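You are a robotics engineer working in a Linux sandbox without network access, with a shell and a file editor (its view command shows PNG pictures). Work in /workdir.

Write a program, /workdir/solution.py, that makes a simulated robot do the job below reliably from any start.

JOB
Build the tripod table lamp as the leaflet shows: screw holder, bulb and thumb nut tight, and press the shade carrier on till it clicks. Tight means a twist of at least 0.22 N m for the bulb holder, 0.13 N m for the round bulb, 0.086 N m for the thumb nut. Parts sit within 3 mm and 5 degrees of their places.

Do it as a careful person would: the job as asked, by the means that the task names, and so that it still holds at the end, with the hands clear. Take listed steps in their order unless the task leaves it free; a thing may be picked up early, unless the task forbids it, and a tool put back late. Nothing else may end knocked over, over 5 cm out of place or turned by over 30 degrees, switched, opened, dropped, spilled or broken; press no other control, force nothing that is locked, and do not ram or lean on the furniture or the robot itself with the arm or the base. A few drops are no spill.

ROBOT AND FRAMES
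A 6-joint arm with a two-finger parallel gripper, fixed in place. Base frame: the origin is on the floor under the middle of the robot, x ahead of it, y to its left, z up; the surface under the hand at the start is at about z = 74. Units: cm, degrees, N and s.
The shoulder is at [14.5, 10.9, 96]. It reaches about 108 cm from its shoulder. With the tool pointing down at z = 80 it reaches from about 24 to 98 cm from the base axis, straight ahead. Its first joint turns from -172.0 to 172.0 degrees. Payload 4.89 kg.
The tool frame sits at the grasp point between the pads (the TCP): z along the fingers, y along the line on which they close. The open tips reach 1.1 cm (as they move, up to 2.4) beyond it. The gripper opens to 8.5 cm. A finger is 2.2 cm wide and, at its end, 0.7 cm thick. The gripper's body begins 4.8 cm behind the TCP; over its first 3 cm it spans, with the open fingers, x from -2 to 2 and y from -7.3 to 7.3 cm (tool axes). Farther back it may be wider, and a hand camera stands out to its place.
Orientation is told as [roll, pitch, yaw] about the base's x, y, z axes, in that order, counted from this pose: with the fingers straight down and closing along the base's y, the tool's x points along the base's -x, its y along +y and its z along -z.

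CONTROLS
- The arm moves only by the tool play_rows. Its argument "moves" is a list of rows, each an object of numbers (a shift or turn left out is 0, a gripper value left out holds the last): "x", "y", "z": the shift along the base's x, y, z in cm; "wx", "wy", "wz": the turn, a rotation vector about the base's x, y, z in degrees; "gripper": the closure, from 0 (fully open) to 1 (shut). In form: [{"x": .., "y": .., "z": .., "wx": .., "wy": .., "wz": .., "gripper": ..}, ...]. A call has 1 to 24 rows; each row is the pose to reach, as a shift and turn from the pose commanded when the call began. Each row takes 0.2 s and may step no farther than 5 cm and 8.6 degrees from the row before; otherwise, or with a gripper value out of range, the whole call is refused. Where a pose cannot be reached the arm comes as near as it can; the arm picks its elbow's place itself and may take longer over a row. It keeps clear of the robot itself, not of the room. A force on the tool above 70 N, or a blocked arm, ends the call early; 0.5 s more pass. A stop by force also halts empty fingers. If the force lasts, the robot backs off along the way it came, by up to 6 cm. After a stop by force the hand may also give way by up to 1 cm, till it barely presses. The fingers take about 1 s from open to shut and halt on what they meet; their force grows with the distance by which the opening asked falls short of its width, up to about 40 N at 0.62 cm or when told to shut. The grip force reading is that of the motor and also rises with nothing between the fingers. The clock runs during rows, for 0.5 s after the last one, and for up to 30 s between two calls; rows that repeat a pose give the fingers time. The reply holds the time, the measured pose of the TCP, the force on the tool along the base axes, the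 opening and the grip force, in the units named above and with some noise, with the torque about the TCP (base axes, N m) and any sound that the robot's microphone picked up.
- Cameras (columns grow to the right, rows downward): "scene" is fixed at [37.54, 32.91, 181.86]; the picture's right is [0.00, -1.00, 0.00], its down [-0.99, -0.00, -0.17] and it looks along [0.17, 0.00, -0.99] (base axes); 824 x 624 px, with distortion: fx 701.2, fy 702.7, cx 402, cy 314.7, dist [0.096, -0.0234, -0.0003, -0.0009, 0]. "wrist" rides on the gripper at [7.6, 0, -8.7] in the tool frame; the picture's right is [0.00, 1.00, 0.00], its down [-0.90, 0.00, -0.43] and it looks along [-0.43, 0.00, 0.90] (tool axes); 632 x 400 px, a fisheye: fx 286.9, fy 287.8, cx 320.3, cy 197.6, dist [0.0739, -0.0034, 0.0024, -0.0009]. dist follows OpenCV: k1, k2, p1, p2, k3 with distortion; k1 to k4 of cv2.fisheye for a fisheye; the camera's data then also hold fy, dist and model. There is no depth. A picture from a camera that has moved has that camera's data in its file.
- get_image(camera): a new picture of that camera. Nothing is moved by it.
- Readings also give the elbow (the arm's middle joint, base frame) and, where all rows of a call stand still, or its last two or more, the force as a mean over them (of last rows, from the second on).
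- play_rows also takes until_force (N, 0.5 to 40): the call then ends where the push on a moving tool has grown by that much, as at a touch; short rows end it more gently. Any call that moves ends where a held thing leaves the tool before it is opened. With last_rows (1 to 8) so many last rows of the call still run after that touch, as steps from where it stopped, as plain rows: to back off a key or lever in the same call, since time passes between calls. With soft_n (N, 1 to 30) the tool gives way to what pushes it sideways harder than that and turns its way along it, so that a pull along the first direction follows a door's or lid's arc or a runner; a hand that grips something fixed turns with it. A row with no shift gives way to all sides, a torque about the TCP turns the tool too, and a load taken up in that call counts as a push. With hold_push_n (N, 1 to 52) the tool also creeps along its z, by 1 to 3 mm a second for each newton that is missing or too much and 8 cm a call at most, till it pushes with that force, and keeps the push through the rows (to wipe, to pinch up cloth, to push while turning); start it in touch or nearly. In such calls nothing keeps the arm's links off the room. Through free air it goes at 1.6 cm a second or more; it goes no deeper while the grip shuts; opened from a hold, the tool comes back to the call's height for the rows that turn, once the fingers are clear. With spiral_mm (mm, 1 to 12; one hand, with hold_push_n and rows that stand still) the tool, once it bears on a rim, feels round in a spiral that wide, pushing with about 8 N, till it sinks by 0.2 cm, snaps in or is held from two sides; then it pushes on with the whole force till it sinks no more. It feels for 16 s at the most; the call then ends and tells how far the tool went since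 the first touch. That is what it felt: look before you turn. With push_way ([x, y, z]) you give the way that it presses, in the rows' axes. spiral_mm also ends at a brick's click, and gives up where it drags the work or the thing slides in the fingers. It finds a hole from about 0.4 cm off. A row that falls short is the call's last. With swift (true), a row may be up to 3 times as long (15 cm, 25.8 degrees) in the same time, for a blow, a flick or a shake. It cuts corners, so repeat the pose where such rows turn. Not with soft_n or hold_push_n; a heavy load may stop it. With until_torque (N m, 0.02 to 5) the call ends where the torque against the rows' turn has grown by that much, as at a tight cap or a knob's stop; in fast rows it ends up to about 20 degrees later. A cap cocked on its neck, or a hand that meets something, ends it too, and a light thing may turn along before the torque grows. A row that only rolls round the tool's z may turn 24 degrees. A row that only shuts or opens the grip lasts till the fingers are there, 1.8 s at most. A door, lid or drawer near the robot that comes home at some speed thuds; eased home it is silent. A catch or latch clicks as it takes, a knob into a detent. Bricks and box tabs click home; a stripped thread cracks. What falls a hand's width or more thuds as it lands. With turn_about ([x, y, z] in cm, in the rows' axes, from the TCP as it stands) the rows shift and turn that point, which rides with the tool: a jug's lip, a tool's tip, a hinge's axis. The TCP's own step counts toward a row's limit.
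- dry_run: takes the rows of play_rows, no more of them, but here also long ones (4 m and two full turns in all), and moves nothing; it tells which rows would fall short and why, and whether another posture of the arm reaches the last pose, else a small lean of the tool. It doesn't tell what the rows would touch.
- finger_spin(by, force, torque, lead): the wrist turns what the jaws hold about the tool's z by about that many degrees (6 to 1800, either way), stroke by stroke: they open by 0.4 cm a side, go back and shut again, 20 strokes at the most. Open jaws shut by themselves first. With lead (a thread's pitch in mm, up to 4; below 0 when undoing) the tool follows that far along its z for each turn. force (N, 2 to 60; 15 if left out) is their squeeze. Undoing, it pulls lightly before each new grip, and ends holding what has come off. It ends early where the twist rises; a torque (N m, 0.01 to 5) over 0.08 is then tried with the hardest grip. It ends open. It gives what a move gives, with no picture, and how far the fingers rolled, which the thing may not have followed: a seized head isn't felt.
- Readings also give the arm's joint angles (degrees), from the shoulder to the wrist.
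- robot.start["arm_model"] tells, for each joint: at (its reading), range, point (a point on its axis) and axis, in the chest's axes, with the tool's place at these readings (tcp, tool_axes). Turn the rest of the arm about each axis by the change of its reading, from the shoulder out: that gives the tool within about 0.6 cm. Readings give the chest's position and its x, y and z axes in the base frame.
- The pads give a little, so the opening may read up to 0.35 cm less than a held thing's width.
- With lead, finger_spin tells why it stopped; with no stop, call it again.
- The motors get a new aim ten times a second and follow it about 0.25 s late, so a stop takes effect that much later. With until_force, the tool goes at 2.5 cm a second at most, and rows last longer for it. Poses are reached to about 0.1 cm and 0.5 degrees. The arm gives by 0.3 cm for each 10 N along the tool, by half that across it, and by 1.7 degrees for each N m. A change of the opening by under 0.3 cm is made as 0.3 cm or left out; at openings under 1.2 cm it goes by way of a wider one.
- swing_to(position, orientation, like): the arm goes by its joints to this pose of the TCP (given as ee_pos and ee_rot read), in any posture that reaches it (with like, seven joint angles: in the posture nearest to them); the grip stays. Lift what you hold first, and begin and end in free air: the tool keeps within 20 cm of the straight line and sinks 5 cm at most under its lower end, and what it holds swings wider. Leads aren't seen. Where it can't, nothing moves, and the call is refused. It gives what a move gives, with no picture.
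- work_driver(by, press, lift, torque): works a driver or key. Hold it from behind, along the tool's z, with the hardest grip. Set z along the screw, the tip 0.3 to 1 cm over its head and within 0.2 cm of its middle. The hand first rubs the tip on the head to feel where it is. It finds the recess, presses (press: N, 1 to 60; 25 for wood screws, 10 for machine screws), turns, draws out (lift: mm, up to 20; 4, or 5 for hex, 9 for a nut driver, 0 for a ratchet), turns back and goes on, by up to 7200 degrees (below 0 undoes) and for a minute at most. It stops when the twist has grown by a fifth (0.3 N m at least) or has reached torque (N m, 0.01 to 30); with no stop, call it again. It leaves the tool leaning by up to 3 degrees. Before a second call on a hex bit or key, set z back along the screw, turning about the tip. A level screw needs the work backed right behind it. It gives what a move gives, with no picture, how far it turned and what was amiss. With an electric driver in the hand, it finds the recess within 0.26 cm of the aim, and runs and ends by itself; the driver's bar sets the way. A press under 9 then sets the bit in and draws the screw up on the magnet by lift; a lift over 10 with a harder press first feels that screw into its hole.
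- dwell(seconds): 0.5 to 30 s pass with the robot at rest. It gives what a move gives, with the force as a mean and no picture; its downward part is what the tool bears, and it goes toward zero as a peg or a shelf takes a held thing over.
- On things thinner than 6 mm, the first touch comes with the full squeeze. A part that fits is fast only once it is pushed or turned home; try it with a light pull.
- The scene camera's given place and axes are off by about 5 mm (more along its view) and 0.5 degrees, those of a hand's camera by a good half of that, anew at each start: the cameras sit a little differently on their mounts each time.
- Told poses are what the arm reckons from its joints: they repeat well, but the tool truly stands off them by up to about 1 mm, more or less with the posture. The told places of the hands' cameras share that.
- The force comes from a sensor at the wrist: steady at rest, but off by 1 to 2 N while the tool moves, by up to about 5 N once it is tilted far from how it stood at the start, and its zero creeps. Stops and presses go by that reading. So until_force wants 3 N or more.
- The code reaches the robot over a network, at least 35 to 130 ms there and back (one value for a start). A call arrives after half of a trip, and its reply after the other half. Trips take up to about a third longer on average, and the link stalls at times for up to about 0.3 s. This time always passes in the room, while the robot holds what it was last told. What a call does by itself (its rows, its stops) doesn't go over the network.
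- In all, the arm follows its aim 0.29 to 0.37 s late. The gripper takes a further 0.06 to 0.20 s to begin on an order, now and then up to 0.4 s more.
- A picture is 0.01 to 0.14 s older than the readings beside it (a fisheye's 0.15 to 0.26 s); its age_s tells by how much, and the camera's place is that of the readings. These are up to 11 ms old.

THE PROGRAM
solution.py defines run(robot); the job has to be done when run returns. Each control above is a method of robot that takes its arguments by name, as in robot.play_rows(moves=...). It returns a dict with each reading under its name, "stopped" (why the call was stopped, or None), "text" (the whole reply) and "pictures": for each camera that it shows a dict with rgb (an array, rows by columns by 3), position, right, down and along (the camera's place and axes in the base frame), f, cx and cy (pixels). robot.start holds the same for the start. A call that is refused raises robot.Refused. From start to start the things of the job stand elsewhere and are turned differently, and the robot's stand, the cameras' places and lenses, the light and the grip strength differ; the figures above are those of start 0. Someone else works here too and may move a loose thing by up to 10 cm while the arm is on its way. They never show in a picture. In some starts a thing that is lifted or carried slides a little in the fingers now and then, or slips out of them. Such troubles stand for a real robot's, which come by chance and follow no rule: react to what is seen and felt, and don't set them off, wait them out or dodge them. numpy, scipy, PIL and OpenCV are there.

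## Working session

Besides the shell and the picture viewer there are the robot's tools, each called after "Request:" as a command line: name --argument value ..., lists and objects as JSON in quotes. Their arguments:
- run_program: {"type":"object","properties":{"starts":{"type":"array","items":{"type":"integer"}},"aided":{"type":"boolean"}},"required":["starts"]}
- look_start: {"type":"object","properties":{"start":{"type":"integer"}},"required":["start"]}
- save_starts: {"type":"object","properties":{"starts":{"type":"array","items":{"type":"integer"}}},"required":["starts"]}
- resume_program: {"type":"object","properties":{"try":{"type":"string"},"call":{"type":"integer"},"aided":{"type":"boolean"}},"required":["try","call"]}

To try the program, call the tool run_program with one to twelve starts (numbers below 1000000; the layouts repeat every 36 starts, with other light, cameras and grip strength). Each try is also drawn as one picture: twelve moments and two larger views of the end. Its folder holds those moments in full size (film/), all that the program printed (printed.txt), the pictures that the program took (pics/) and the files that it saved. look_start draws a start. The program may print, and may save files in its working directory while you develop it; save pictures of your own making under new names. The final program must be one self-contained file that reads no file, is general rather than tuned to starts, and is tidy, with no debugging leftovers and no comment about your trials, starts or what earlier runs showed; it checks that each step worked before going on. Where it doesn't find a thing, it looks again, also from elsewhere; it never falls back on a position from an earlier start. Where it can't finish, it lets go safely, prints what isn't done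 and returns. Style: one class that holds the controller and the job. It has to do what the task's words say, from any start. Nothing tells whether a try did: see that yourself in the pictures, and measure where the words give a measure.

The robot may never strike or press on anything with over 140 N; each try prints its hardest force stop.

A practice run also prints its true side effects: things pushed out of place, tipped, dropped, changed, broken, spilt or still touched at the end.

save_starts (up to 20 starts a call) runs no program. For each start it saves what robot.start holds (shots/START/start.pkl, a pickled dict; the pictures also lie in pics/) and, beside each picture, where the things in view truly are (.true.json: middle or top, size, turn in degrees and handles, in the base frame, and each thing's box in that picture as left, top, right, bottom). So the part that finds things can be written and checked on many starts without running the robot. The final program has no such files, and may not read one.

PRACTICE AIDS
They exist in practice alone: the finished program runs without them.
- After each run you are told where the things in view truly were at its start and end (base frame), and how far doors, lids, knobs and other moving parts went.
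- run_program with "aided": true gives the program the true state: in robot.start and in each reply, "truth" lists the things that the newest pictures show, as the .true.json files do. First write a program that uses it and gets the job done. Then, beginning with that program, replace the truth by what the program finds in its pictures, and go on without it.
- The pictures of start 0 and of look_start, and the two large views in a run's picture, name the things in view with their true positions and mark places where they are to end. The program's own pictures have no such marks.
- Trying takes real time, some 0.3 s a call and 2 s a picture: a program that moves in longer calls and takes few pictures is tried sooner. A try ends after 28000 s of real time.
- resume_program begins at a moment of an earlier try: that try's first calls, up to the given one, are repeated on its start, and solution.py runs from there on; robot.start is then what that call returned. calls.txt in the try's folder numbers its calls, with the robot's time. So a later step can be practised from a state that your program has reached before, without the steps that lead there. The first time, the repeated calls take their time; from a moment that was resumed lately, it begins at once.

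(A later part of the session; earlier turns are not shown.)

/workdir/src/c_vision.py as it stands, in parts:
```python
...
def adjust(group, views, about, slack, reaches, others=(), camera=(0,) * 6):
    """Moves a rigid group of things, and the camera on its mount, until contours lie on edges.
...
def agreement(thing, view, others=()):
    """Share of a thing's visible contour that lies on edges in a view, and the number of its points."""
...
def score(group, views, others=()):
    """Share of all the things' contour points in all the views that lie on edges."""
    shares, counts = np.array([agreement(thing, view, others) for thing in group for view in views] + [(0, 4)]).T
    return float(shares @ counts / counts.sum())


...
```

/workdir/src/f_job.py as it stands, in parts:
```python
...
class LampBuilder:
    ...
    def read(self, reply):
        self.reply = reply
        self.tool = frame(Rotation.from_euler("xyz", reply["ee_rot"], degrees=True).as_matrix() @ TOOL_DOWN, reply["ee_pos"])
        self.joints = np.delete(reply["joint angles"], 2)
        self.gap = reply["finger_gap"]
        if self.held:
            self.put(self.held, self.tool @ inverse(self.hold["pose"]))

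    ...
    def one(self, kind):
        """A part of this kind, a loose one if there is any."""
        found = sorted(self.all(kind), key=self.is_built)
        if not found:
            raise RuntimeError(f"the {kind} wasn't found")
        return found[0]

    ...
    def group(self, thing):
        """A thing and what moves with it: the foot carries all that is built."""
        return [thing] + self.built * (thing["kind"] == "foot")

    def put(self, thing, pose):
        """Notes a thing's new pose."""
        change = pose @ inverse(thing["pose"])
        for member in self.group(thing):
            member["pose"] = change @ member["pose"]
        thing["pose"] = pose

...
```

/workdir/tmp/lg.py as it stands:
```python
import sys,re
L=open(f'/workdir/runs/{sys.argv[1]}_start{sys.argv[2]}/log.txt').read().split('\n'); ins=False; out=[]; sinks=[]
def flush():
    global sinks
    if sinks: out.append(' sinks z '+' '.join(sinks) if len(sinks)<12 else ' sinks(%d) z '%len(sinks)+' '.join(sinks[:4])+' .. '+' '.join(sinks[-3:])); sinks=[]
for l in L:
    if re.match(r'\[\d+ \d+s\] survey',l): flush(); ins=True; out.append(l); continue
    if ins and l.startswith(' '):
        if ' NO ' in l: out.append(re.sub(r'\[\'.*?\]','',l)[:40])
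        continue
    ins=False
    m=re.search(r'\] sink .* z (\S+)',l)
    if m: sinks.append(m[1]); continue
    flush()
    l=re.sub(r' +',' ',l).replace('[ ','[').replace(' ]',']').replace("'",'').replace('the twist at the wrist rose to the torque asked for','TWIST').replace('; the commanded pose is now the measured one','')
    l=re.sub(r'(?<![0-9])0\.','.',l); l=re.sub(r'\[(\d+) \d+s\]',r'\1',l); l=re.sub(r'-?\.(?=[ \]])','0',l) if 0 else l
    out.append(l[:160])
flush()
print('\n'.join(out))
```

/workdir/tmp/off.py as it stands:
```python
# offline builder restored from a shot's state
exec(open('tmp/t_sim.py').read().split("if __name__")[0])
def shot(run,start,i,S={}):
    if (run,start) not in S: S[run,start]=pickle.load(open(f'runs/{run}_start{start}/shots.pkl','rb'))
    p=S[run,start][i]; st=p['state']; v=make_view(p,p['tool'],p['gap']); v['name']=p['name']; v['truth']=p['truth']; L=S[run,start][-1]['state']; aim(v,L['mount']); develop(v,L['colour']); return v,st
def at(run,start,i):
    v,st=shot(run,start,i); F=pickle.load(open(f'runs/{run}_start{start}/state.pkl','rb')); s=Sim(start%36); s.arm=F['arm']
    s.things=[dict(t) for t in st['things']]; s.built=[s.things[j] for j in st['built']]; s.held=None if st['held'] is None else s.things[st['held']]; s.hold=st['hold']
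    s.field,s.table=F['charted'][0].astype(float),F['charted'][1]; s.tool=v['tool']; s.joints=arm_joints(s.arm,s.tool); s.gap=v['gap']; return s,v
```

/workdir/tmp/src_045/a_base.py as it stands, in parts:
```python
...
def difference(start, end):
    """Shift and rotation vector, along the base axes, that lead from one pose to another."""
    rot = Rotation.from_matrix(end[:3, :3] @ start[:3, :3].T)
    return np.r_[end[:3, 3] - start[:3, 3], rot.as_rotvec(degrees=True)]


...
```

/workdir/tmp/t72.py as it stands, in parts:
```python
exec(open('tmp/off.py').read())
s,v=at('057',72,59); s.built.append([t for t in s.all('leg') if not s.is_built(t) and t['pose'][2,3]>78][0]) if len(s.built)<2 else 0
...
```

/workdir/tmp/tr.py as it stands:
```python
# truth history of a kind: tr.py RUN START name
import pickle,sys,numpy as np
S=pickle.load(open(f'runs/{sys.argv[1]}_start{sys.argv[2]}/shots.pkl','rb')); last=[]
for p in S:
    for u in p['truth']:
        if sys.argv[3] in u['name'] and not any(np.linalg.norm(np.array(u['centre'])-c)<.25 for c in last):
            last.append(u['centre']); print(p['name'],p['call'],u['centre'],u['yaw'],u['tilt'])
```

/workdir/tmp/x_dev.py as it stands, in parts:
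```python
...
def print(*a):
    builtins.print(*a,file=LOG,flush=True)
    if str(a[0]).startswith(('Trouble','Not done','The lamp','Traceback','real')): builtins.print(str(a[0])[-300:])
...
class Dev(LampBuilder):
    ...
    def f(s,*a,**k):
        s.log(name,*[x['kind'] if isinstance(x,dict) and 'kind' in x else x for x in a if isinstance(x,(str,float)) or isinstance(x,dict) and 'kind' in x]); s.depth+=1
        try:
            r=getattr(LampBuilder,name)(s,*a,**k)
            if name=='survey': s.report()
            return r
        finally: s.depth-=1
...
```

Request:
run_program --starts '[81,82,83,84,85,86,87,88]' --aided true

```text
start 81: the program ran to its end; ended at 2289 s after 999 calls; force stops 0; side effects: none; picture: runs/059_start81/film.png
truly, at the start (base frame, cm): lamp foot middle [37.0, 72.8, 82.1], turned -38.0 degrees; lamp leg middle [56.6, 67.1, 74.7], turned -41.0 degrees; lamp leg middle [60.8, 60.8, 74.7], turned -45.0 degrees; lamp leg middle [71.2, 58.8, 74.7], turned -40.0 degrees; lamp hub middle [41.6, 88.0, 75.0], turned -81.0 degrees; drum shade middle [22.5, 98.9, 79.3], turned 5.0 degrees; bulb holder middle [44.2, 59.1, 75.8], turned 91.0 degrees; round bulb middle [34.3, 39.2, 75.5], turned 178.0 degrees; shade carrier middle [17.0, 64.1, 75.8], turned -134.0 degrees; thumb nut middle [20.0, 78.3, 75.2], turned -18.0 degrees; block letter middle [60.5, 35.7, 77.4], turned -45.0 degrees; block letter middle [66.1, 30.1, 77.4], turned -45.0 degrees; bulb stand middle [56.9, 43.5, 75.0], turned -45.0 degrees; block letter middle [66.8, 42.1, 77.4], turned -45.0 degrees; block letter middle [71.8, 24.4, 77.4], turned -45.0 degrees
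truly, at the end (base frame, cm): lamp foot middle [38.0, 45.8, 82.1], turned -94.0 degrees; lamp leg middle [39.9, 48.6, 81.6], turned -124.0 degrees; lamp leg middle [39.4, 42.8, 81.6], turned 117.0 degrees; lamp leg middle [34.6, 46.1, 81.6], turned -4.0 degrees; lamp hub middle [37.9, 45.9, 88.0], turned -89.0 degrees; drum shade middle [37.9, 45.8, 95.3], turned -92.0 degrees; bulb holder middle [38.0, 45.8, 90.8], turned 38.0 degrees; round bulb middle [38.0, 45.8, 94.4], turned 55.0 degrees; shade carrier middle [38.0, 45.8, 95.4], turned 82.0 degrees; thumb nut middle [38.0, 45.8, 101.8], turned 133.0 degrees; bulb stand middle [56.8, 43.5, 75.0], turned -45.0 degrees; block letter middle [60.5, 35.7, 77.4], turned -45.0 degrees
Trouble: the foot isn't where it was seen.
Trouble: the bulb was dropped.
Trouble: the shade was dropped.
Trouble: the nut was dropped.
The lamp is built.
real 999 s cpu 134 s mem 386 MB

start 82: the program ran to its end; ended at 2401 s after 1119 calls; force stops 0; side effects: none; picture: runs/059_start82/film.png
truly, at the start (base frame, cm): lamp foot middle [17.7, 70.2, 82.1], turned -156.0 degrees; lamp leg middle [53.6, 62.8, 74.7], turned -11.0 degrees; lamp leg middle [56.0, 49.9, 74.7], turned -50.0 degrees; lamp leg middle [67.1, 48.1, 74.7], turned -44.0 degrees; lamp hub middle [45.1, 51.6, 75.0], turned -43.0 degrees; drum shade middle [28.9, 91.7, 79.3], turned 39.0 degrees; bulb holder middle [29.3, 60.2, 75.8], turned 146.0 degrees; round bulb middle [43.6, 34.6, 75.5], turned -154.0 degrees; shade carrier middle [38.3, 39.6, 75.8], turned -27.0 degrees; thumb nut middle [35.8, 79.2, 75.2], turned -76.0 degrees; bulb stand middle [56.9, 36.4, 75.0], turned -45.0 degrees; block letter middle [60.5, 28.6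, 77.4], turned -45.0 degrees; block letter middle [66.8, 35.0, 77.4], turned -45.0 degrees; block letter middle [72.5, 29.3, 77.4], turned -45.0 degrees; block letter middle [78.8, 35.7, 77.4], turned -45.0 degrees; block letter middle [71.8, 17.3, 77.4], turned -45.0 degrees
truly, at the end (base frame, cm): lamp foot middle [15.9, 72.1, 82.1], turned -78.0 degrees; lamp leg middle [12.5, 71.4, 81.6], turned -168.0 degrees; lamp leg middle [18.1, 69.5, 81.6], turned -46.0 degrees; lamp hub middle [15.9, 72.2, 88.0], turned -7.0 degrees; drum shade middle [15.9, 72.0, 95.3], turned -76.0 degrees; bulb holder middle [15.9, 72.1, 90.8], turned 112.0 degrees; round bulb middle [15.9, 72.1, 94.4], turned -115.0 degrees; shade carrier middle [15.9, 72.1, 95.4], turned 44.0 degrees; thumb nut middle [15.9, 72.1, 101.7], turned 143.0 degrees
Trouble: the leg isn't between the fingers.
Trouble: the bulb was dropped.
Trouble: the hub was dropped.
Trouble: the nut was dropped.
The lamp is built.
real 1084 s cpu 133 s mem 389 MB

start 83: the program ran to its end; ended at 3230 s after 1396 calls; force stops 0; side effects: sign home m tipped; sign home m was pushed out of place; picture: runs/059_start83/film.png
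truly, at the start (base frame, cm): lamp foot middle [42.0, 75.7, 82.1], turned -15.0 degrees; lamp leg middle [55.1, 66.6, 74.7], turned -45.0 degrees; lamp leg middle [61.2, 62.1, 74.7], turned -43.0 degrees; lamp leg middle [65.8, 53.7, 74.7], turned -36.0 degrees; lamp hub middle [45.9, 41.0, 75.0], turned -35.0 degrees; drum shade middle [20.9, 98.2, 79.3], turned -122.0 degrees; bulb holder middle [47.4, 57.5, 75.8], turned -22.0 degrees; round bulb middle [73.7, 48.0, 75.5], turned 13.0 degrees; shade carrier middle [16.8, 68.5, 75.8], turned -178.0 degrees; thumb nut middle [21.6, 57.9, 75.2], turned -39.0 degrees; bulb stand middle [56.9, 43.5, 75.0], turned -45.0 degrees; block letter middle [60.5, 35.7, 77.4], turned -45.0 degrees
truly, at the end (base frame, cm): lamp foot middle [36.0, 69.9, 82.1], turned 26.0 degrees; lamp leg middle [37.5, 66.9, 81.6], turned -63.0 degrees; lamp leg middle [32.7, 70.2, 81.6], turned -4.0 degrees; lamp hub middle [36.0, 70.0, 88.0], turned -27.0 degrees; drum shade middle [36.1, 69.9, 95.3], turned 144.0 degrees; bulb holder middle [36.0, 69.9, 90.8], turned -53.0 degrees; round bulb middle [36.0, 69.9, 94.4], turned -63.0 degrees; shade carrier middle [36.0, 69.9, 95.4], turned 24.0 degrees; thumb nut middle [36.0, 69.9, 101.7], turned 144.0 degrees
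Trouble: the leg isn't between the fingers.
Trouble: the leg was dropped.
Trouble: a leg wasn't found.
Trouble: the leg doesn't show in its place.
Trouble: the bulb slipped out of the fingers.
Trouble: the bulb couldn't be reached, as the fingers met something.
Trouble: the shade was dropped.
Trouble: the shade slipped out of the fingers.
Trouble: the nut was dropped.
The lamp is built.
real 1437 s cpu 282 s mem 525 MB

start 84: the program ran to its end; ended at 2411 s after 1116 calls; force stops 0; side effects: none; picture: runs/059_start84/film.png
truly, at the start (base frame, cm): lamp foot middle [47.9, 68.3, 82.1], turned -59.0 degrees; lamp leg middle [60.0, 56.9, 74.7], turned -49.0 degrees; lamp leg middle [68.1, 53.0, 74.7], turned -46.0 degrees; lamp leg middle [72.0, 46.2, 74.7], turned -39.0 degrees; lamp hub middle [41.7, 48.4, 75.0], turned 103.0 degrees; drum shade middle [33.8, 84.8, 79.3], turned 133.0 degrees; bulb holder middle [41.4, 33.4, 75.8], turned 175.0 degrees; round bulb middle [84.6, 52.4, 75.5], turned 1.0 degrees; shade carrier middle [32.2, 52.1, 75.8], turned -34.0 degrees; thumb nut middle [11.1, 66.3, 75.2], turned 132.0 degrees
truly, at the end (base frame, cm): lamp foot middle [43.9, 66.0, 82.1], turned 142.0 degrees; lamp leg middle [40.5, 66.5, 81.6], turned -6.0 degrees; lamp leg middle [45.1, 62.8, 81.6], turned 112.0 degrees; lamp hub middle [43.9, 65.9, 88.0], turned 111.0 degrees; drum shade middle [43.9, 66.1, 95.2], turned 25.0 degrees; bulb holder middle [43.9, 66.0, 90.8], turned 157.0 degrees; round bulb middle [43.9, 66.0, 94.4], turned 125.0 degrees; shade carrier middle [43.9, 66.0, 95.4], turned 85.0 degrees; thumb nut middle [43.9, 66.0, 101.7], turned -46.0 degrees
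Trouble: the holder was dropped.
Trouble: the bulb was dropped.
Trouble: the nut was dropped.
Trouble: the nut slipped out of the fingers.
The lamp is built.
real 1052 s cpu 114 s mem 370 MB

start 85: the program ran to its end; ended at 2634 s after 1246 calls; force stops 0; side effects: none; picture: runs/059_start85/film.png
truly, at the start (base frame, cm): lamp foot middle [18.5, 58.7, 82.1], turned 170.0 degrees; lamp leg middle [39.1, 58.2, 74.7], turned -42.0 degrees; lamp leg middle [49.7, 58.3, 74.7], turned -44.0 degrees; lamp leg middle [56.5, 54.5, 74.7], turned -43.0 degrees; lamp hub middle [34.2, 66.5, 75.0], turned -112.0 degrees; drum shade middle [26.8, 80.0, 79.3], turned -45.0 degrees; bulb holder middle [39.7, 31.6, 75.8], turned 137.0 degrees; round bulb middle [30.0, 37.1, 75.5], turned 76.0 degrees; shade carrier middle [6.5, 71.3, 75.8], turned 104.0 degrees; thumb nut middle [9.2, 88.3, 75.2], turned -83.0 degrees; block letter middle [49.9, 32.2, 77.4], turned -45.0 degrees; block letter middle [55.5, 26.5, 77.4], turned -45.0 degrees; block letter middle [61.2, 20.9, 77.4], turned -45.0 degrees; block letter middle [56.2, 38.5, 77.4], turned -45.0 degrees; bulb stand middle [46.3, 40.0, 75.0], turned -45.0 degrees; block letter middle [61.9, 32.9, 77.4], turned -45.0 degrees
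truly, at the end (base frame, cm): lamp foot middle [18.1, 50.1, 82.1], turned 163.0 degrees; lamp leg middle [14.8, 49.3, 81.6], turned -165.0 degrees; lamp leg middle [20.4, 47.6, 81.6], turned -46.0 degrees; lamp hub middle [18.2, 50.0, 88.0], turned 154.0 degrees; drum shade middle [18.1, 50.1, 95.3], turned 166.0 degrees; bulb holder middle [18.1, 50.1, 90.8], turned 124.0 degrees; round bulb middle [18.1, 50.1, 94.4], turned 145.0 degrees; shade carrier middle [18.1, 50.0, 95.4], turned -74.0 degrees; thumb nut middle [18.1, 50.0, 101.8], turned 88.0 degrees
Trouble: the leg was dropped.
Trouble: the leg slipped out of the fingers.
Trouble: the hub was dropped.
Trouble: the carrier slipped out of the fingers.
Trouble: the shade was dropped.
The lamp is built.
real 1240 s cpu 171 s mem 380 MB

start 86: the program ran to its end; ended at 2346 s after 1087 calls; force stops 0; side effects: none; picture: runs/059_start86/film.png
truly, at the start (base frame, cm): lamp foot middle [36.3, 73.7, 82.1], turned 126.0 degrees; lamp leg middle [40.1, 58.0, 74.7], turned -42.0 degrees; lamp leg middle [54.1, 61.7, 74.7], turned -45.0 degrees; lamp leg middle [56.6, 53.8, 74.7], turned -44.0 degrees; lamp hub middle [28.7, 52.6, 75.0], turned 140.0 degrees; drum shade middle [18.4, 96.8, 79.3], turned -38.0 degrees; bulb holder middle [65.5, 50.8, 75.8], turned -26.0 degrees; round bulb middle [34.8, 39.5, 75.5], turned -34.0 degrees; shade carrier middle [19.6, 58.6, 75.8], turned 125.0 degrees; thumb nut middle [15.7, 76.9, 75.2], turned -55.0 degrees; bulb stand middle [49.9, 43.5, 75.0], turned -45.0 degrees; block letter middle [53.4, 35.7, 77.4], turned -45.0 degrees; block letter middle [59.0, 30.1, 77.4], turned -45.0 degrees; block letter middle [59.8, 42.1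, 77.4], turned -45.0 degrees; block letter middle [65.4, 36.4, 77.4], turned -45.0 degrees
truly, at the end (base frame, cm): lamp foot middle [46.1, 64.0, 82.1], turned 26.0 degrees; lamp leg middle [47.6, 60.9, 81.6], turned -64.0 degrees; lamp leg middle [42.8, 64.3, 81.6], turned 177.0 degrees; drum shade middle [46.1, 64.0, 95.3], turned 148.0 degrees; bulb holder middle [46.1, 64.0, 90.8], turned -152.0 degrees; round bulb middle [46.1, 64.0, 94.4], turned 28.0 degrees; shade carrier middle [46.1, 64.0, 95.4], turned 27.0 degrees; thumb nut middle [46.1, 64.0, 101.8], turned 108.0 degrees; block letter middle [53.4, 35.7, 77.4], turned -45.0 degrees; bulb stand middle [49.8, 43.5, 75.0], turned -45.0 degrees; block letter middle [59.8, 42.1, 77.4], turned -45.0 degrees
Trouble: the bulb was dropped.
Trouble: the holder was dropped.
Trouble: the nut was dropped.
The lamp is built.
real 1114 s cpu 119 s mem 362 MB

start 87: the program ran to its end; ended at 1544 s after 693 calls; force stops 0; side effects: tl harp is still touched; picture: runs/059_start87/film.png
truly, at the start (base frame, cm): lamp foot middle [48.3, 20.9, 82.1], turned -110.0 degrees; lamp leg middle [68.2, 13.0, 74.7], turned -96.0 degrees; lamp leg middle [70.4, 4.7, 74.7], turned -93.0 degrees; lamp leg middle [70.8, -2.7, 74.7], turned -91.0 degrees; lamp hub middle [71.5, 27.4, 75.0], turned -128.0 degrees; drum shade middle [70.2, 54.6, 79.3], turned -106.0 degrees; bulb holder middle [73.0, -12.5, 75.8], turned -73.0 degrees; round bulb middle [43.4, -5.6, 75.5], turned -138.0 degrees; shade carrier middle [55.7, 38.0, 80.0], turned -114.0 degrees; thumb nut middle [51.5, 52.3, 75.2], turned -54.0 degrees; bulb stand middle [56.0, -4.5, 75.0], turned -90.0 degrees; block letter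 middle [62.0, -12.5, 77.4], turned -90.0 degrees; block letter middle [53.0, -12.5, 77.4], turned -90.0 degrees; block letter middle [62.0, -20.5, 77.4], turned -90.0 degrees; block letter middle [71.0, -20.5, 77.4], turned -90.0 degrees; lamp leaflet middle [90.3, 19.1, 87.3], turned -86.0 degrees
truly, at the end (base frame, cm): lamp foot middle [54.1, 16.1, 82.1], turned -149.0 degrees; lamp leg middle [57.5, 16.1, 81.6], turned -179.0 degrees; lamp leg middle [52.4, 19.0, 81.6], turned 121.0 degrees; lamp leg middle [52.4, 13.2, 81.6], turned 61.0 degrees; lamp hub middle [54.2, 16.1, 88.0], turned -152.0 degrees; drum shade middle [70.2, 54.6, 79.3], turned -106.0 degrees; bulb holder middle [54.1, 16.1, 90.8], turned -86.0 degrees; round bulb middle [54.1, 16.1, 94.4], turned 41.0 degrees; shade carrier middle [54.1, 16.0, 99.6], turned -89.0 degrees; thumb nut middle [51.5, 52.3, 75.2], turned -54.0 degrees; bulb stand middle [56.0, -4.4, 75.0], turned -90.0 degrees; block letter middle [53.0, -12.5, 77.4], turned -90.0 degrees; block letter middle [62.0, -12.5, 77.4], turned -90.0 degrees; lamp leaflet middle [90.3, 19.1, 87.3], turned -86.0 degrees; block letter middle [53.0, -20.5, 77.4], turned -90.0 degrees; block letter middle [62.0, -20.5, 77.4], turned -90.0 degrees
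Trouble: the leg isn't where it was.
Trouble: the holder was dropped.
Trouble: the carrier was dropped.
Trouble: the holder isn't where it was.
Trouble: too few places to look from.
Trouble: too few places to look from.
Trouble: too few places to look from.
Trouble: too few places to look from.
Trouble: too few places to look from.
Trouble: too few places to look from.
Trouble: too few places to look from.
Trouble: too few places to look from.
Trouble: too few places to look from.
Trouble: too few places to look from.
Trouble: no free way for the arm.
Not done: carrier, shade, nut.
real 1059 s cpu 435 s mem 333 MB

start 88: the program ran to its end; ended at 3330 s after 1673 calls; force stops 0; side effects: none; picture: runs/059_start88/film.png
truly, at the start (base frame, cm): lamp foot middle [24.1, 73.8, 82.1], turned -44.0 degrees; lamp leg middle [30.3, 60.3, 74.7], turned -30.0 degrees; lamp leg middle [45.4, 60.5, 74.7], turned -43.0 degrees; lamp leg middle [54.1, 54.7, 74.7], turned -41.0 degrees; lamp hub middle [13.0, 62.0, 75.0], turned -88.0 degrees; drum shade middle [14.8, 99.6, 79.3], turned -118.0 degrees; bulb holder middle [31.4, 43.5, 75.8], turned 116.0 degrees; round bulb middle [35.6, 52.6, 75.5], turned 80.0 degrees; shade carrier middle [0.4, 83.5, 75.8], turned -149.0 degrees; thumb nut middle [2.1, 65.2, 75.2], turned -14.0 degrees
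truly, at the end (base frame, cm): lamp foot middle [26.1, 70.2, 82.1], turned 157.0 degrees; lamp leg middle [22.8, 69.7, 81.6], turned -173.0 degrees; lamp leg middle [28.2, 67.5, 81.6], turned -53.0 degrees; lamp hub middle [26.2, 70.1, 88.0], turned -179.0 degrees; drum shade middle [14.8, 99.6, 79.3], turned -118.0 degrees; bulb holder middle [26.1, 70.2, 90.8], turned 104.0 degrees; round bulb middle [26.1, 70.2, 94.4], turned 74.0 degrees; shade carrier middle [26.1, 70.2, 95.4], turned -16.0 degrees; thumb nut middle [2.1, 65.2, 75.2], turned -14.0 degrees; bulb stand middle [42.4, 43.4, 75.0], turned -45.0 degrees
Trouble: the hub was dropped.
Trouble: the holder was dropped.
Trouble: the bulb was dropped.
Trouble: the carrier doesn't lie as it seemed.
Trouble: the carrier slipped out of the fingers.
Trouble: the carrier doesn't click on.
Trouble: a move ended short (out of reach).
Trouble: a move ended short (out of reach).
Trouble: a move ended short (stopped in row 5: the held thing left the tool; the commanded pose is now the measured one).
Trouble: a move ended short (out of reach).
Trouble: a move ended short (out of reach).
Trouble: a move ended short (stopped in row 5: the held thing left the tool; the commanded pose is now the measured one).
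Trouble: a move ended short (out of reach).
Trouble: a move ended short (out of reach).
Trouble: a move ended short (out of reach).
Not done: carrier, shade, nut.
real 1329 s cpu 165 s mem 591 MB
```

```bash
cd /workdir; python3 tmp/lg.py 059 88 | sed -n '/fit carrier/,$p' | head -90 | cut -c1-230
```

```text
814 fit carrier
 814 insert carrier
 814 pick carrier [4. 79. 77.] cost .82 q [85. 69. 34. 85. 94. -41.]
 818 refit carrier [122] OK .79 moved [.06 -.04 .16 -1.13 1.04 -.64] err [-.08 -.07 .07] tilt 101.2/101
Trouble: the carrier doesnt lie as it seemed.
[819 1688s] survey
866 fit carrier
 866 insert carrier
 866 pick carrier [4. 79. 77.] cost .82 q [84. 69. 33. 84. 94. -41.]
 871 refit carrier [137] OK .80 moved [-. .01 .08 .34 -.18 -.02] err [-.11 -.04 .05] tilt 101.2/101
 878 held gap 5.25 F [-.3, -.7, -1.2]
 883 refit foot [138] OK .68 moved [.02 .06 -.14 . . .] err [-.01 -.07 -.08] tilt .0/0 yaw 1.9
 883 hold carrier 138 .75 -> .87 (294) in tool [.08 -.01 -.16 -.18 .14 .14] err [-.1 -.18 -.09] tilt .6/1
 [887] play_rows {stopped: stopped in row 10: the held thing left the tool} gap 3.03
 887 short, left [.01 -.03 -3.58 .03 .14 .] q [68.9 44.5 107.5 237. 106.1 1.1] F [.8, -1.7, -1.8] T [.3, -.1, .22] stopped in row 10: the held thing left the to
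Trouble: the carrier slipped out of the fingers.
[888 1827s] survey
944 fit carrier
 944 insert carrier
 944 pick carrier [31. 41. 77.] cost .00 q [42. 36. 98. 106. 87. -17.]
 948 refit carrier [156] OK .85 moved [.01 .02 -.1 .55 -.4 -.13] err [.03 -.07 -.01] tilt 100.7/101
 955 held gap 5.48 F [-.8, -.9, -1.7]
 959 refit foot [157] OK .58 moved [-.22 -.97 .22 . . .] err [-.26 -1.14 .28] tilt .0/0 yaw 1.9
 959 hold carrier 157 .61 -> .82 (317) in tool [-.02 .05 -.17 .06 .43 .39] err [-.04 -.09 .03] tilt .7/1
 963 stop, left [-.02 .02 -3.32 -.77 -.13 -.51] F [.5, -.3, -1.7] T [.35, -.05, .11] z 101.81
 965 refit foot [158] OK .42 moved [.04 .02 -.02 . . .] err [-.22 -1.12 .26] tilt .0/0 yaw 1.9
 965 hold carrier 158 .81 -> .84 (285) in tool [.02 -.01 .01 .04 -.26 .03] err [-.03 -.17 -.] tilt .5/0
 sinks(15) z 92.49 92.52 92.51 92.51 .. 92.47 92.31 90.97
 1044 refit carrier [159] OK .46 moved [.22 1.01 -.08 -.27 -2.17 -.93] err [-.23 -.68 .15] tilt 2.2/6
 1044 press carrier
Trouble: the carrier doesnt click on.
[1062 2156s] survey
1109 fit carrier
 1109 press carrier
 1129 short, left [.08 -.02 2.21 .75 -.83 .14] q [63.3 32.4 60.3 91.7 89.6 -5.5] F [.0, .9, -1.1] T [-.14, .03, .02] None
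Trouble: a move ended short (out of reach).
[1130 2286s] survey
1177 fit carrier
 1177 press carrier
 1197 short, left [.08 -. 2.37 .98 -.8 .04] q [63.3 32.5 60.5 91.7 89.7 -5.6] F [.0, .1, -.7] T [-.03, .03, -.01] None
Trouble: a move ended short (out of reach).
[1198 2416s] survey
1245 fit carrier
 1245 press carrier
 [1264] play_rows {stopped: stopped in row 5: the held thing left the tool} gap 1.0
 1264 short, left [.01 -.07 4.01 .49 -.4 .03] q [63.3 32.4 63.2 95. 89.8 -5.6] F [-.9, -.2, -.3] T [.03, -.07, -.02] stopped in row 5: the held thing left the t
Trouble: a move ended short (stopped in row 5: the held thing left the tool).
[1265 2544s] survey
1312 fit carrier
 1312 press carrier
 1332 short, left [-.03 -.1 2.25 .77 -.51 -.27] q [63.3 32.6 60.3 91.9 89.9 -5.9] F [.0, .3, -.4] T [-.07, .03, -.01] None
Trouble: a move ended short (out of reach).
[1333 2675s] survey
1380 fit carrier
 1380 press carrier
 [1400] play_rows {heard: snap} gap 1.04
 1400 short, left [-. -.09 2.23 1.06 -.3 .03] q [63.5 32.8 59.9 91.6 90.2 -5.4] F [-.3, .4, -.9] T [-.07, .01, .0] None
Trouble: a move ended short (out of reach).
[1401 2806s] survey
1448 fit carrier
 1448 press carrier
 [1468] play_rows {stopped: stopped in row 5: the held thing left the tool} gap .96
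 1468 short, left [-.02 -.07 3.69 .21 -.29 -.27] q [63.3 32.4 63. 95. 89.8 -5.9] F [-.7, .0, -.4] T [-.01, -.03, -.02] stopped in row 5: the held thing left the
Trouble: a move ended short (stopped in row 5: the held thing left the tool).
[1469 2936s] survey
1516 fit carrier
 1516 press carrier
 1536 short, left [-.04 -.06 2.17 .78 -.19 -.07] q [63.4 32.5 60.4 92.2 90.2 -5.6] F [-.2, -.3, .0] T [.02, .02, -.04] None
Trouble: a move ended short (out of reach).
[1537 3067s] survey
1584 fit carrier
 1584 press carrier
 1604 short, left [-.06 -.11 2.13 .41 -.05 -.37] q [63.4 32.4 60.5 92.5 90.1 -5.9] F [-.3, .3, .1] T [-.04, .02, -.02] None
Trouble: a move ended short (out of reach).
[1605 3197s] survey
1652 fit carrier
 1652 press carrier
 1672 short, left [.04 -.08 2.19 .95 -.04 -.27] q [63.6 32.7 60.1 91.9 90.4 -5.6] F [-.5, -.9, -.2] T [.11, .0, -.02] None
Trouble: a move ended short (out of reach).
1672 withdraw
Not done: carrier, shade, nut.
real 1329 s cpu 165 s mem 591 MB
```

```bash
cd /workdir; python3 tmp/lg.py 059 87 | sed -n '/fit carrier/,$p' | head -50 | cut -c1-230
```

```text
614 fit carrier
 614 insert carrier
 614 pick carrier [56. 38. 74.] cost .33 q [42. 46. 112. 187. 139. 52.]
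 618 refit carrier [81] OK .84 moved [-.12 .01 . . . -.85] err [-.01 .06 -.02] tilt .0/0
 625 held gap 5.47 F [2.0, .8, 2.6]
 626 DROP carrier 10 23 [64.07 25.49 93.52]
 [627] play_rows {heard: thud} gap 7.24
Trouble: the carrier was dropped.
[630 1372s] survey
672 fit carrier
 672 insert carrier
 672 pick carrier [61. 24. 74.] cost .90 q [12. 54. 61. 70. 94. -4.]
 676 refit carrier [95] OK .74 moved [-.02 -.03 . . . .88] err [.05 -.02 -.02] tilt .0/0
 683 held gap 5.47 F [-1.1, -1.0, -3.2]
 687 refit foot [96] OK .69 moved [.03 -.05 .04 . . .] err [.06 -.06 .09] tilt .0/0 yaw -.3
 687 hold carrier 96 .62 -> .65 (296) in tool [-.04 .03 . -.36 -.07 .19] err [.08 -.04 -.11] tilt .2/0
 693 refit foot [97] NO .58 moved [. . . . . .] err [.06 -.06 .09] tilt .0/0 yaw -.3
Trouble: the holder isnt where it was.
[693 1544s] survey
Trouble: too few places to look from.
[693 1544s] survey
Trouble: too few places to look from.
[693 1544s] survey
Trouble: too few places to look from.
[693 1544s] survey
Trouble: too few places to look from.
[693 1544s] survey
Trouble: too few places to look from.
[693 1544s] survey
Trouble: too few places to look from.
[693 1544s] survey
Trouble: too few places to look from.
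[693 1544s] survey
Trouble: too few places to look from.
[693 1544s] survey
Trouble: too few places to look from.
[693 1544s] survey
Trouble: too few places to look from.
693 withdraw
 693 set_down
Trouble: no free way for the arm.
Not done: carrier, shade, nut.
real 1059 s cpu 435 s mem 333 MB
```

```bash
cd /workdir; cat tmp/ov.py; cat > tmp/t_div.py <<'EOF'
exec(open('tmp/off.py').read())
for run,st,i in (('059',88,157),('059',87,97)):
    s,v=at(run,st,i); f=s.one('foot'); g=s.group(f); p0=f['pose']
    print('start',score([f],[v],s.things),score(g,[v],s.things),[(t['kind'],np.round(agreement(t,v,s.things),2)) for t in g])
    for R in ((0.5,),(0.5,0.35),(0.5,.35,.25),(0.5,0.35,0.25,0.15,0.12),(0.25,0.15,0.12)):
        s.put(f,p0); adjust(g,[v],p0,(0.4,0.4,0.08,0,0,0),R,s.things); print(R,np.round(difference(p0,f['pose'])[:3],2).tolist(),'%.2f %.2f'%(score([f],[v],s.things),score(g,[v],s.things)))
EOF
python3 tmp/t_div.py; python3 tmp/ov.py 059 88 157 159; cp tmp/m.png tmp/m1.png; python3 tmp/ov.py 059 87 96 97
```

```text
# overlay of the state at the NEXT shot (after the fits) : ov.py RUN START idx..
exec(open('tmp/lib.py').read())
S=pickle.load(open(f'runs/{sys.argv[1]}_start{sys.argv[2]}/shots.pkl','rb')); ims=[]
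for i in map(int,sys.argv[3:]):
    p=S[i]; st=p['state']; v=make_view(p,p['tool'],p['gap']); v['name']=p['name']; aim(v,st['mount']); develop(v,st['colour'])
    th=st['things']; foot=[t for t in th if t['kind']=='foot'][0]; g=[foot]+[th[j] for j in st['built']]
    adjust(g,[v],*resting_slack(foot,.5,.08),(.5,.35,.25,.15,.12),th)
    print(i,[(t['kind'],'%.2f/%d'%agreement(t,v,th)) for t in g])
    ims.append(draw(v,th,th,k=float(os.environ.get('K',1.5))))
mont(ims,'tmp/m.png',min(2,len(ims)))
start 0.0 0.5327467122896568 [('foot', array([0., 0.])), ('leg', array([0., 0.])), ('leg', array([0., 0.])), ('leg', array([0., 0.])), ('hub', array([0., 0.])), ('holder', array([ 0.3, 10. ])), ('bulb', array([ 0.6, 99. ]))]
(0.5,) [-0.17, -0.66, 0.11] 0.00 0.52
(0.5, 0.35) [-0.2, -0.83, 0.16] 0.00 0.54
(0.5, 0.35, 0.25) [-0.21, -0.91, 0.2] 0.00 0.58
(0.5, 0.35, 0.25, 0.15, 0.12) [-0.22, -0.97, 0.22] 0.00 0.58
(0.25, 0.15, 0.12) [-0.11, -0.3, 0.06] 0.00 0.58
start 0.7966342665103305 0.5789664497664075 [('foot', array([  0.8, 107. ])), ('leg', array([ 0.1, 48. ])), ('leg', array([0., 0.])), ('leg', array([0., 0.])), ('hub', array([0., 0.])), ('holder', array([0., 0.])), ('bulb', array([ 0.6, 48. ]))]
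(0.5,) [0.16, -0.01, 0.32] 0.16 0.24
(0.5, 0.35) [0.24, 0.04, 0.37] 0.17 0.29
(0.5, 0.35, 0.25) [0.25, 0.06, 0.29] 0.21 0.32
(0.5, 0.35, 0.25, 0.15, 0.12) [0.26, 0.06, 0.17] 0.20 0.32
(0.25, 0.15, 0.12) [0.07, -0.02, -0.11] 0.62 0.50
157 [('foot', '0.00/0'), ('leg', '0.00/0'), ('leg', '0.00/0'), ('leg', '0.00/0'), ('hub', '0.00/0'), ('holder', '0.00/0'), ('bulb', '0.52/98')]
159 [('foot', '0.00/0'), ('leg', '0.49/36'), ('leg', '0.39/35'), ('leg', '0.00/0'), ('hub', '0.64/76'), ('holder', '0.60/140'), ('bulb', '0.76/98'), ('carrier', '0.21/355')]
96 [('foot', '0.92/98'), ('leg', '0.00/30'), ('leg', '0.00/0'), ('leg', '0.00/0'), ('hub', '0.00/0'), ('holder', '0.88/33'), ('bulb', '0.56/38')]
97 [('foot', '0.21/109'), ('leg', '0.06/58'), ('leg', '0.00/0'), ('leg', '0.00/0'), ('hub', '0.00/0'), ('holder', '0.00/0'), ('bulb', '0.88/50')]
```

View /workdir/tmp/m1.png

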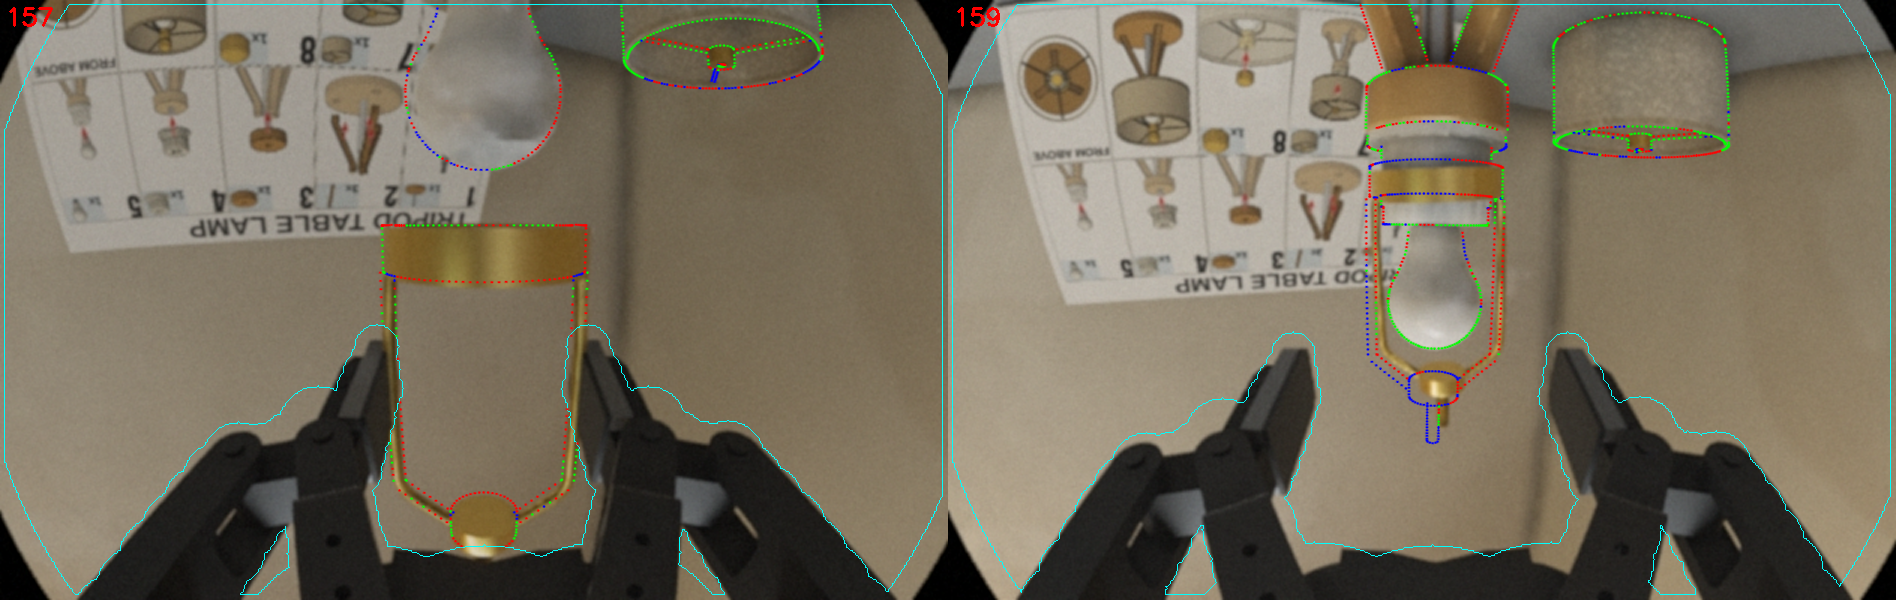

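View /workdir/tmp/m.png

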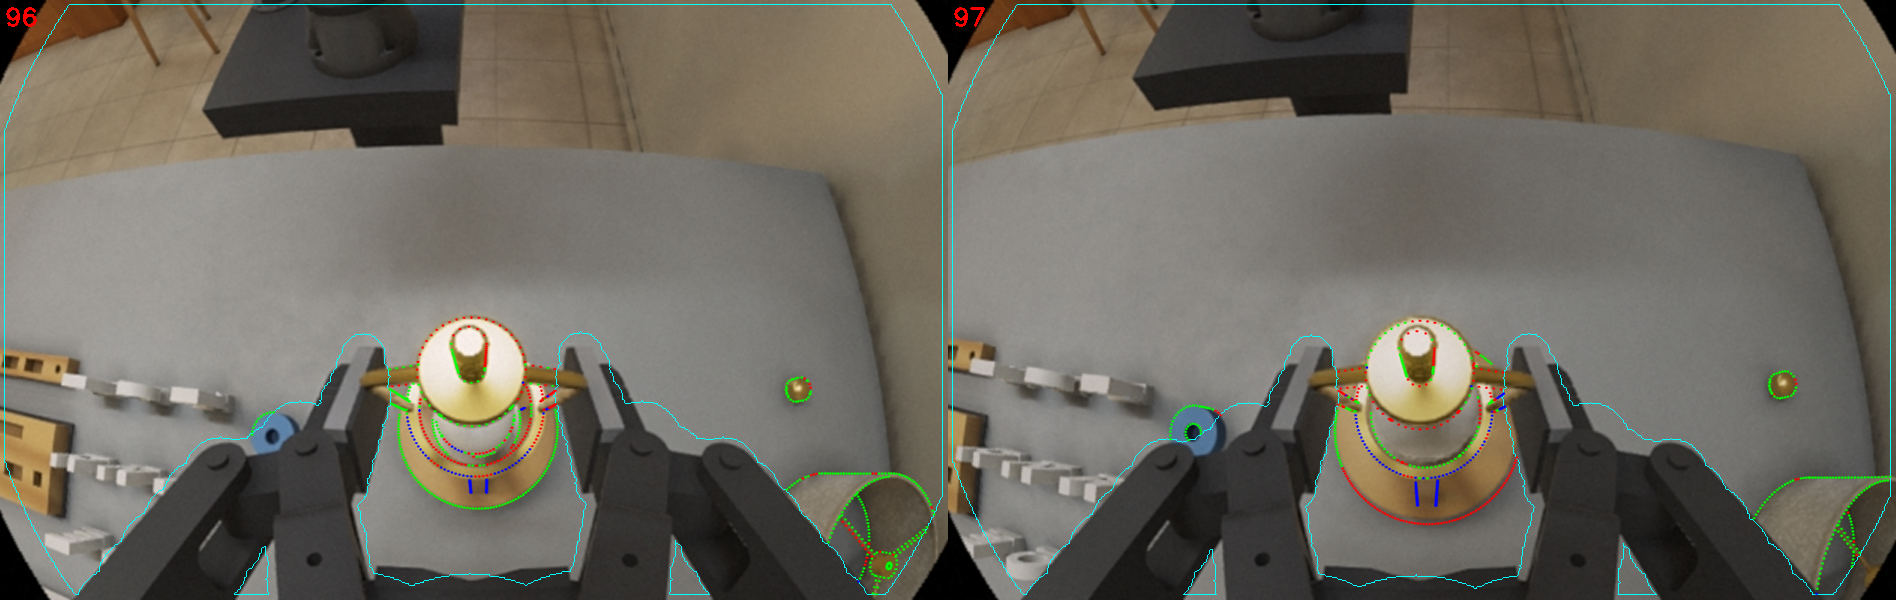

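```bash
cd /workdir; python3 tmp/tr.py 059 88 carrier | tail -14; grep -n "heard" runs/059_start88/log.txt | tail; python3 tmp/lg.py 059 83 | sed -n '/the leg was dropped/,/fit hub/p' | cut -c1-210 | head -120
```

```text
0 3 [0.4, 83.5, 75.8] -149.0 101
138 883 [26.1, 70.0, 105.4] 160.0 1
139 892 [34.6, 45.7, 75.8] -34.0 101
158 965 [25.9, 69.1, 103.1] -20.0 0
159 1044 [26.1, 70.7, 96.3] -18.0 6
174 1134 [26.3, 70.7, 95.6] -18.0 6
230 1405 [26.2, 70.4, 95.5] -16.0 3
110:      [350] play_rows {'heard': 'thud'} gap 7.22
166:      [519] play_rows {'heard': 'thud'} gap 5.99
214:      [657] play_rows {'heard': 'thud, thud'} gap 5.37
300:      [890] play_rows {'heard': 'thud'} gap 8.51
450:      [1400] play_rows {'heard': 'snap'} gap 1.04
Trouble: the leg was dropped.
[159 378s] survey
220 fit_leg
 220 relay leg
 220 pick leg [66. 54. 75.] cost .03 q [32. 56. 63. 118. 91. -43.]
 225 refit leg [57] OK .92 moved [-.05 .07 . -. -. -.03] err [.05 -.12 .03] tilt 90.0/90
 231 held gap 1.19 F [-.4, .2, .2]
 231 set_down
 234 hold leg 58 .66 -> .98 (99) in tool [.02 -.06 .02 -.53 -.07 -.] err [.04 -.11 -.06] tilt 90.0/90
 sinks z 74.67
 242 refit leg [59] OK .91 moved [-.02 -.02 . . . -.04] err [.08 -.12 .03] tilt 90.0/90
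 242 insert leg
 242 pick leg [60. 56. 75.] cost .00 q [27. 51. 95. 175. 61. 139.]
 247 refit leg [60] OK .92 moved [-. -.01 . -. -. .18] err [.08 -.12 .03] tilt 90.0/90
 254 held gap 1.19 F [-1.0, -1.7, -.4]
 258 refit foot [61] OK .84 moved [-.09 -.09 .05 . . .13] err [.07 -.1 -.05] tilt .0/0 yaw -.3
 258 hold leg 61 .59 -> .68 (94) in tool [.11 -.01 .08 .35 .52 .38] err [-. .05 -.04] tilt 21.0/159
 sinks z 76.68 76.45 76.45 76.44 76.46
 278 stand_up corner [.01 .01 1.17] pivot .0 F [-1.54 -1.23 .1]
 sinks z 75.01
 284 refit leg [62] OK .79 moved [-.07 .11 .04 .32 -.38 1.41] err [.01 .07 -.02] tilt .5/179
284 fit_leg
 284 relay leg
 284 pick leg [50. 70. 75.] cost .62 q [48. 54. 66. 119. 90. -23.]
 288 refit leg [63] OK .65 moved [-.01 -.12 . -. . -.34] err [.01 -.07 .03] tilt 90.0/90
 295 held gap 1.19 F [-.5, -.4, .2]
 295 set_down
 298 hold leg 64 .45 -> .80 (108) in tool [-.18 -.05 .56 .01 2.67 .11] err [.07 .09 -.28] tilt 87.6/94
 sinks z 74.48
 306 refit leg [65] OK .91 moved [-.03 -.17 . -. -. -.02] err [.07 -.07 .03] tilt 90.0/90
 306 insert leg
 306 pick leg [34. 58. 75.] cost .00 q [56. 57. 60. 78. 100. -12.]
 309 refit leg [66] OK .93 moved [.02 .07 . -. . .17] err [.09 . .03] tilt 90.0/90
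 315 held gap 1.19 F [-.3, 1.8, -.9]
 319 refit foot [67] OK .80 moved [-.02 .06 -. . . .05] err [.05 -.04 -.05] tilt .0/0 yaw -.3
 319 hold leg 67 .52 -> .75 (87) in tool [-.08 -.07 .08 .33 .43 .49] err [.06 -.09 -.09] tilt 158.5/22
 sinks z 76.63 76.42 76.48 76.40 76.46
 341 stand_up corner [.07 -.04 1.17] pivot -.0 F [-1.21 .12 .5]
 sinks z 75.03
 347 refit leg [68] OK .76 moved [.3 -.03 . -.34 .11 -.13] err [.35 -.07 -.05] tilt 179.6/0
347 fit_leg
Trouble: a leg wasnt found.
[348 760s] survey
407 fit_leg
 407 relay leg
 407 pick leg [51. 75. 75.] cost .97 q [50. 65. 47. 124. 85. -22.]
 412 refit leg [87] OK .68 moved [-.05 -.14 . . . .38] err [-.01 -.19 .04] tilt 71.0/109
 417 held gap 1.48 F [-.7, -1.0, .6]
 417 set_down
 420 hold leg 88 .72 -> .94 (101) in tool [-.13 -.06 -.16 -. 1.57 -.02] err [.06 -.09 .25] tilt 72.5/109
 sinks z 74.77
 428 refit leg [89] OK .76 moved [-.09 -.26 . -. . .05] err [.01 -.36 -.01] tilt 71.0/109
 428 carry_foot 1.8
 428 pick foot [42. 76. 74.] cost .00 q [55. 53. 46. 99. 90. 20.]
 431 refit foot [90] OK .57 moved [-.05 -.1 .08 . . -.32] err [.06 -.1 -.09] tilt .0/0 yaw -.4
 437 held gap .93 F [-.5, .0, -13.0]
 sinks z 73.89
 449 find_turn foot True .63 [.03 .02 .06 . . 2.54] err [.02 -.02 -.1] tilt .0/0 yaw .0
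 449 insert leg
 449 pick leg [34. 60. 75.] cost .15 q [57. 56. 61. 81. 99. -13.]
 453 refit leg [93] OK .67 moved [.04 .24 . . . .08] err [.05 -.12 -.01] tilt 71.0/109
 460 held gap 1.48 F [.1, 1.6, -.5]
 464 refit foot [94] OK .75 moved [.11 .05 -. . . .28] err [.12 .03 -.11] tilt .0/0 yaw .3
 464 hold leg 94 .46 -> .70 (95) in tool [.09 -.07 .02 .01 1.06 -.08] err [-.23 -.07 .15] tilt 20.2/160
 sinks z 76.90 76.74 76.73 76.73 76.75
 485 stand_up corner [.09 .24 1.52] pivot -.4 F [-1.92 1.79 1.2]
 sinks z 75.26
 491 refit leg [95] NO .26 moved [. . . . . .] err [.11 -.01 -.11] tilt .0/180
Trouble: the leg doesnt show in its place.
[492 1063s] survey
578 fit_leg
578 choose_site
 578 relay bulb
 578 pick bulb [76. 50. 74.] cost 1.10 q [32. 56. 68. 133. 110. -26.]
 583 refit bulb [121] OK .96 moved [-.01 -.01 .21 1.6 -1.08 -.9] err [.02 -.17 -.02] tilt 72.1/73
 [590] play_rows {stopped: stopped in row 6: the held thing left the tool} gap 3.28
 590 short, left [. -.05 .04 .08 -.06 .] q [31.6 52. 68.7 131.3 109.6 -25.] F [-.4, -.8, 1.9] T [.16, .01, .1] stopped in row 6: the held thing left the tool
Trouble: the bulb slipped out of the fingers.
[591 1311s] survey
649 choose_site
 649 relay bulb
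 649 pick bulb [66. 37. 75.] cost 1.68 q [29. 57. 60. 104. 111. 9.]
 654 refit bulb [139] OK .93 moved [.04 . -.15 1.28 -1.61 .49] err [.08 -.04 -.07] tilt 72.5/74
 656 stop, left [-.02 -1.43 -3.44 .34 .67 .35] F [-.1, 1.2, 4.7] T [-.19, -.09, .04] z 80.97
Trouble: the bulb couldnt be reached, as the fingers met something.
[658 1474s] survey
718 choose_site
 718 relay bulb
 718 pick bulb [66. 37. 75.] cost 1.68 q [29. 57. 60. 104. 111. -171.]
 722 refit bulb [158] OK .87 moved [.14 .1 .06 .86 -1.08 .41] err [.18 .06 .1] tilt 72.9/74
 729 held gap 3.71 F [.2, .6, .5]
 729 set_down
 732 hold bulb 159 .37 -> .65 (65) in tool [-.06 .13 .2 -.06 -.04 -.] err [.2 -.07 .12] tilt 74.6/75
 sinks z 74.64
 740 refit bulb [160] OK .85 moved [-.06 .21 .04 1.13 -1.41 -.52] err [.23 .07 .1] tilt 72.5/73
 740 insert bulb
 740 pick bulb [59. 52. 75.] cost .20 q [35. 65. 40. 87. 91. -3.]
 744 refit bulb [161] OK .95 moved [-.06 -.03 -.32 1.36 -1.74 -.68] err [.16 -.02 -.1] tilt 70.3/73
 751 held gap 3.68 F [-.3, .5, .1]
 755 refit stand [162] OK .84 moved [-.1 .09 . . . .] err [-.02 -.03 .] tilt .0/0
 755 hold bulb 162 .60 -> .70 (87) in tool [.01 -.03 .02 -.27 1.18 .21] err [.17 -.14 .06] tilt 1.1/3
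 sinks z 76.01
 764 refit stand [163] OK .86 moved [.06 -.04 . . . .] err [.05 -.06 .] tilt .0/0
 764 tip rise -.01 163 .71 -> .84 (90) moved [-.06 .05 .05] err [.17 -.11 .] tilt 1.7/2
 sinks z 74.52
 772 refit bulb [164] OK .73 moved [-.16 .13 .1 .18 -.16 .01] err [.08 -.05 .05] tilt .2/0
 772 carry_foot 1.8
 772 pick foot [42. 76. 74.] cost .00 q [55. 54. 46. 99. 90. -3.]
 776 refit foot [165] OK .49 moved [-.07 -.16 .08 . . -.] err [-. -.04 -.1] tilt .0/0 yaw .8
 783 held gap .96 F [-.6, -.3, -12.3]
 sinks z 73.93
 795 find_turn foot True .49 [.12 .01 .07 . . -4.22] err [.04 -.04 -.1] tilt .0/0 yaw -3.3
795 fit hub
```

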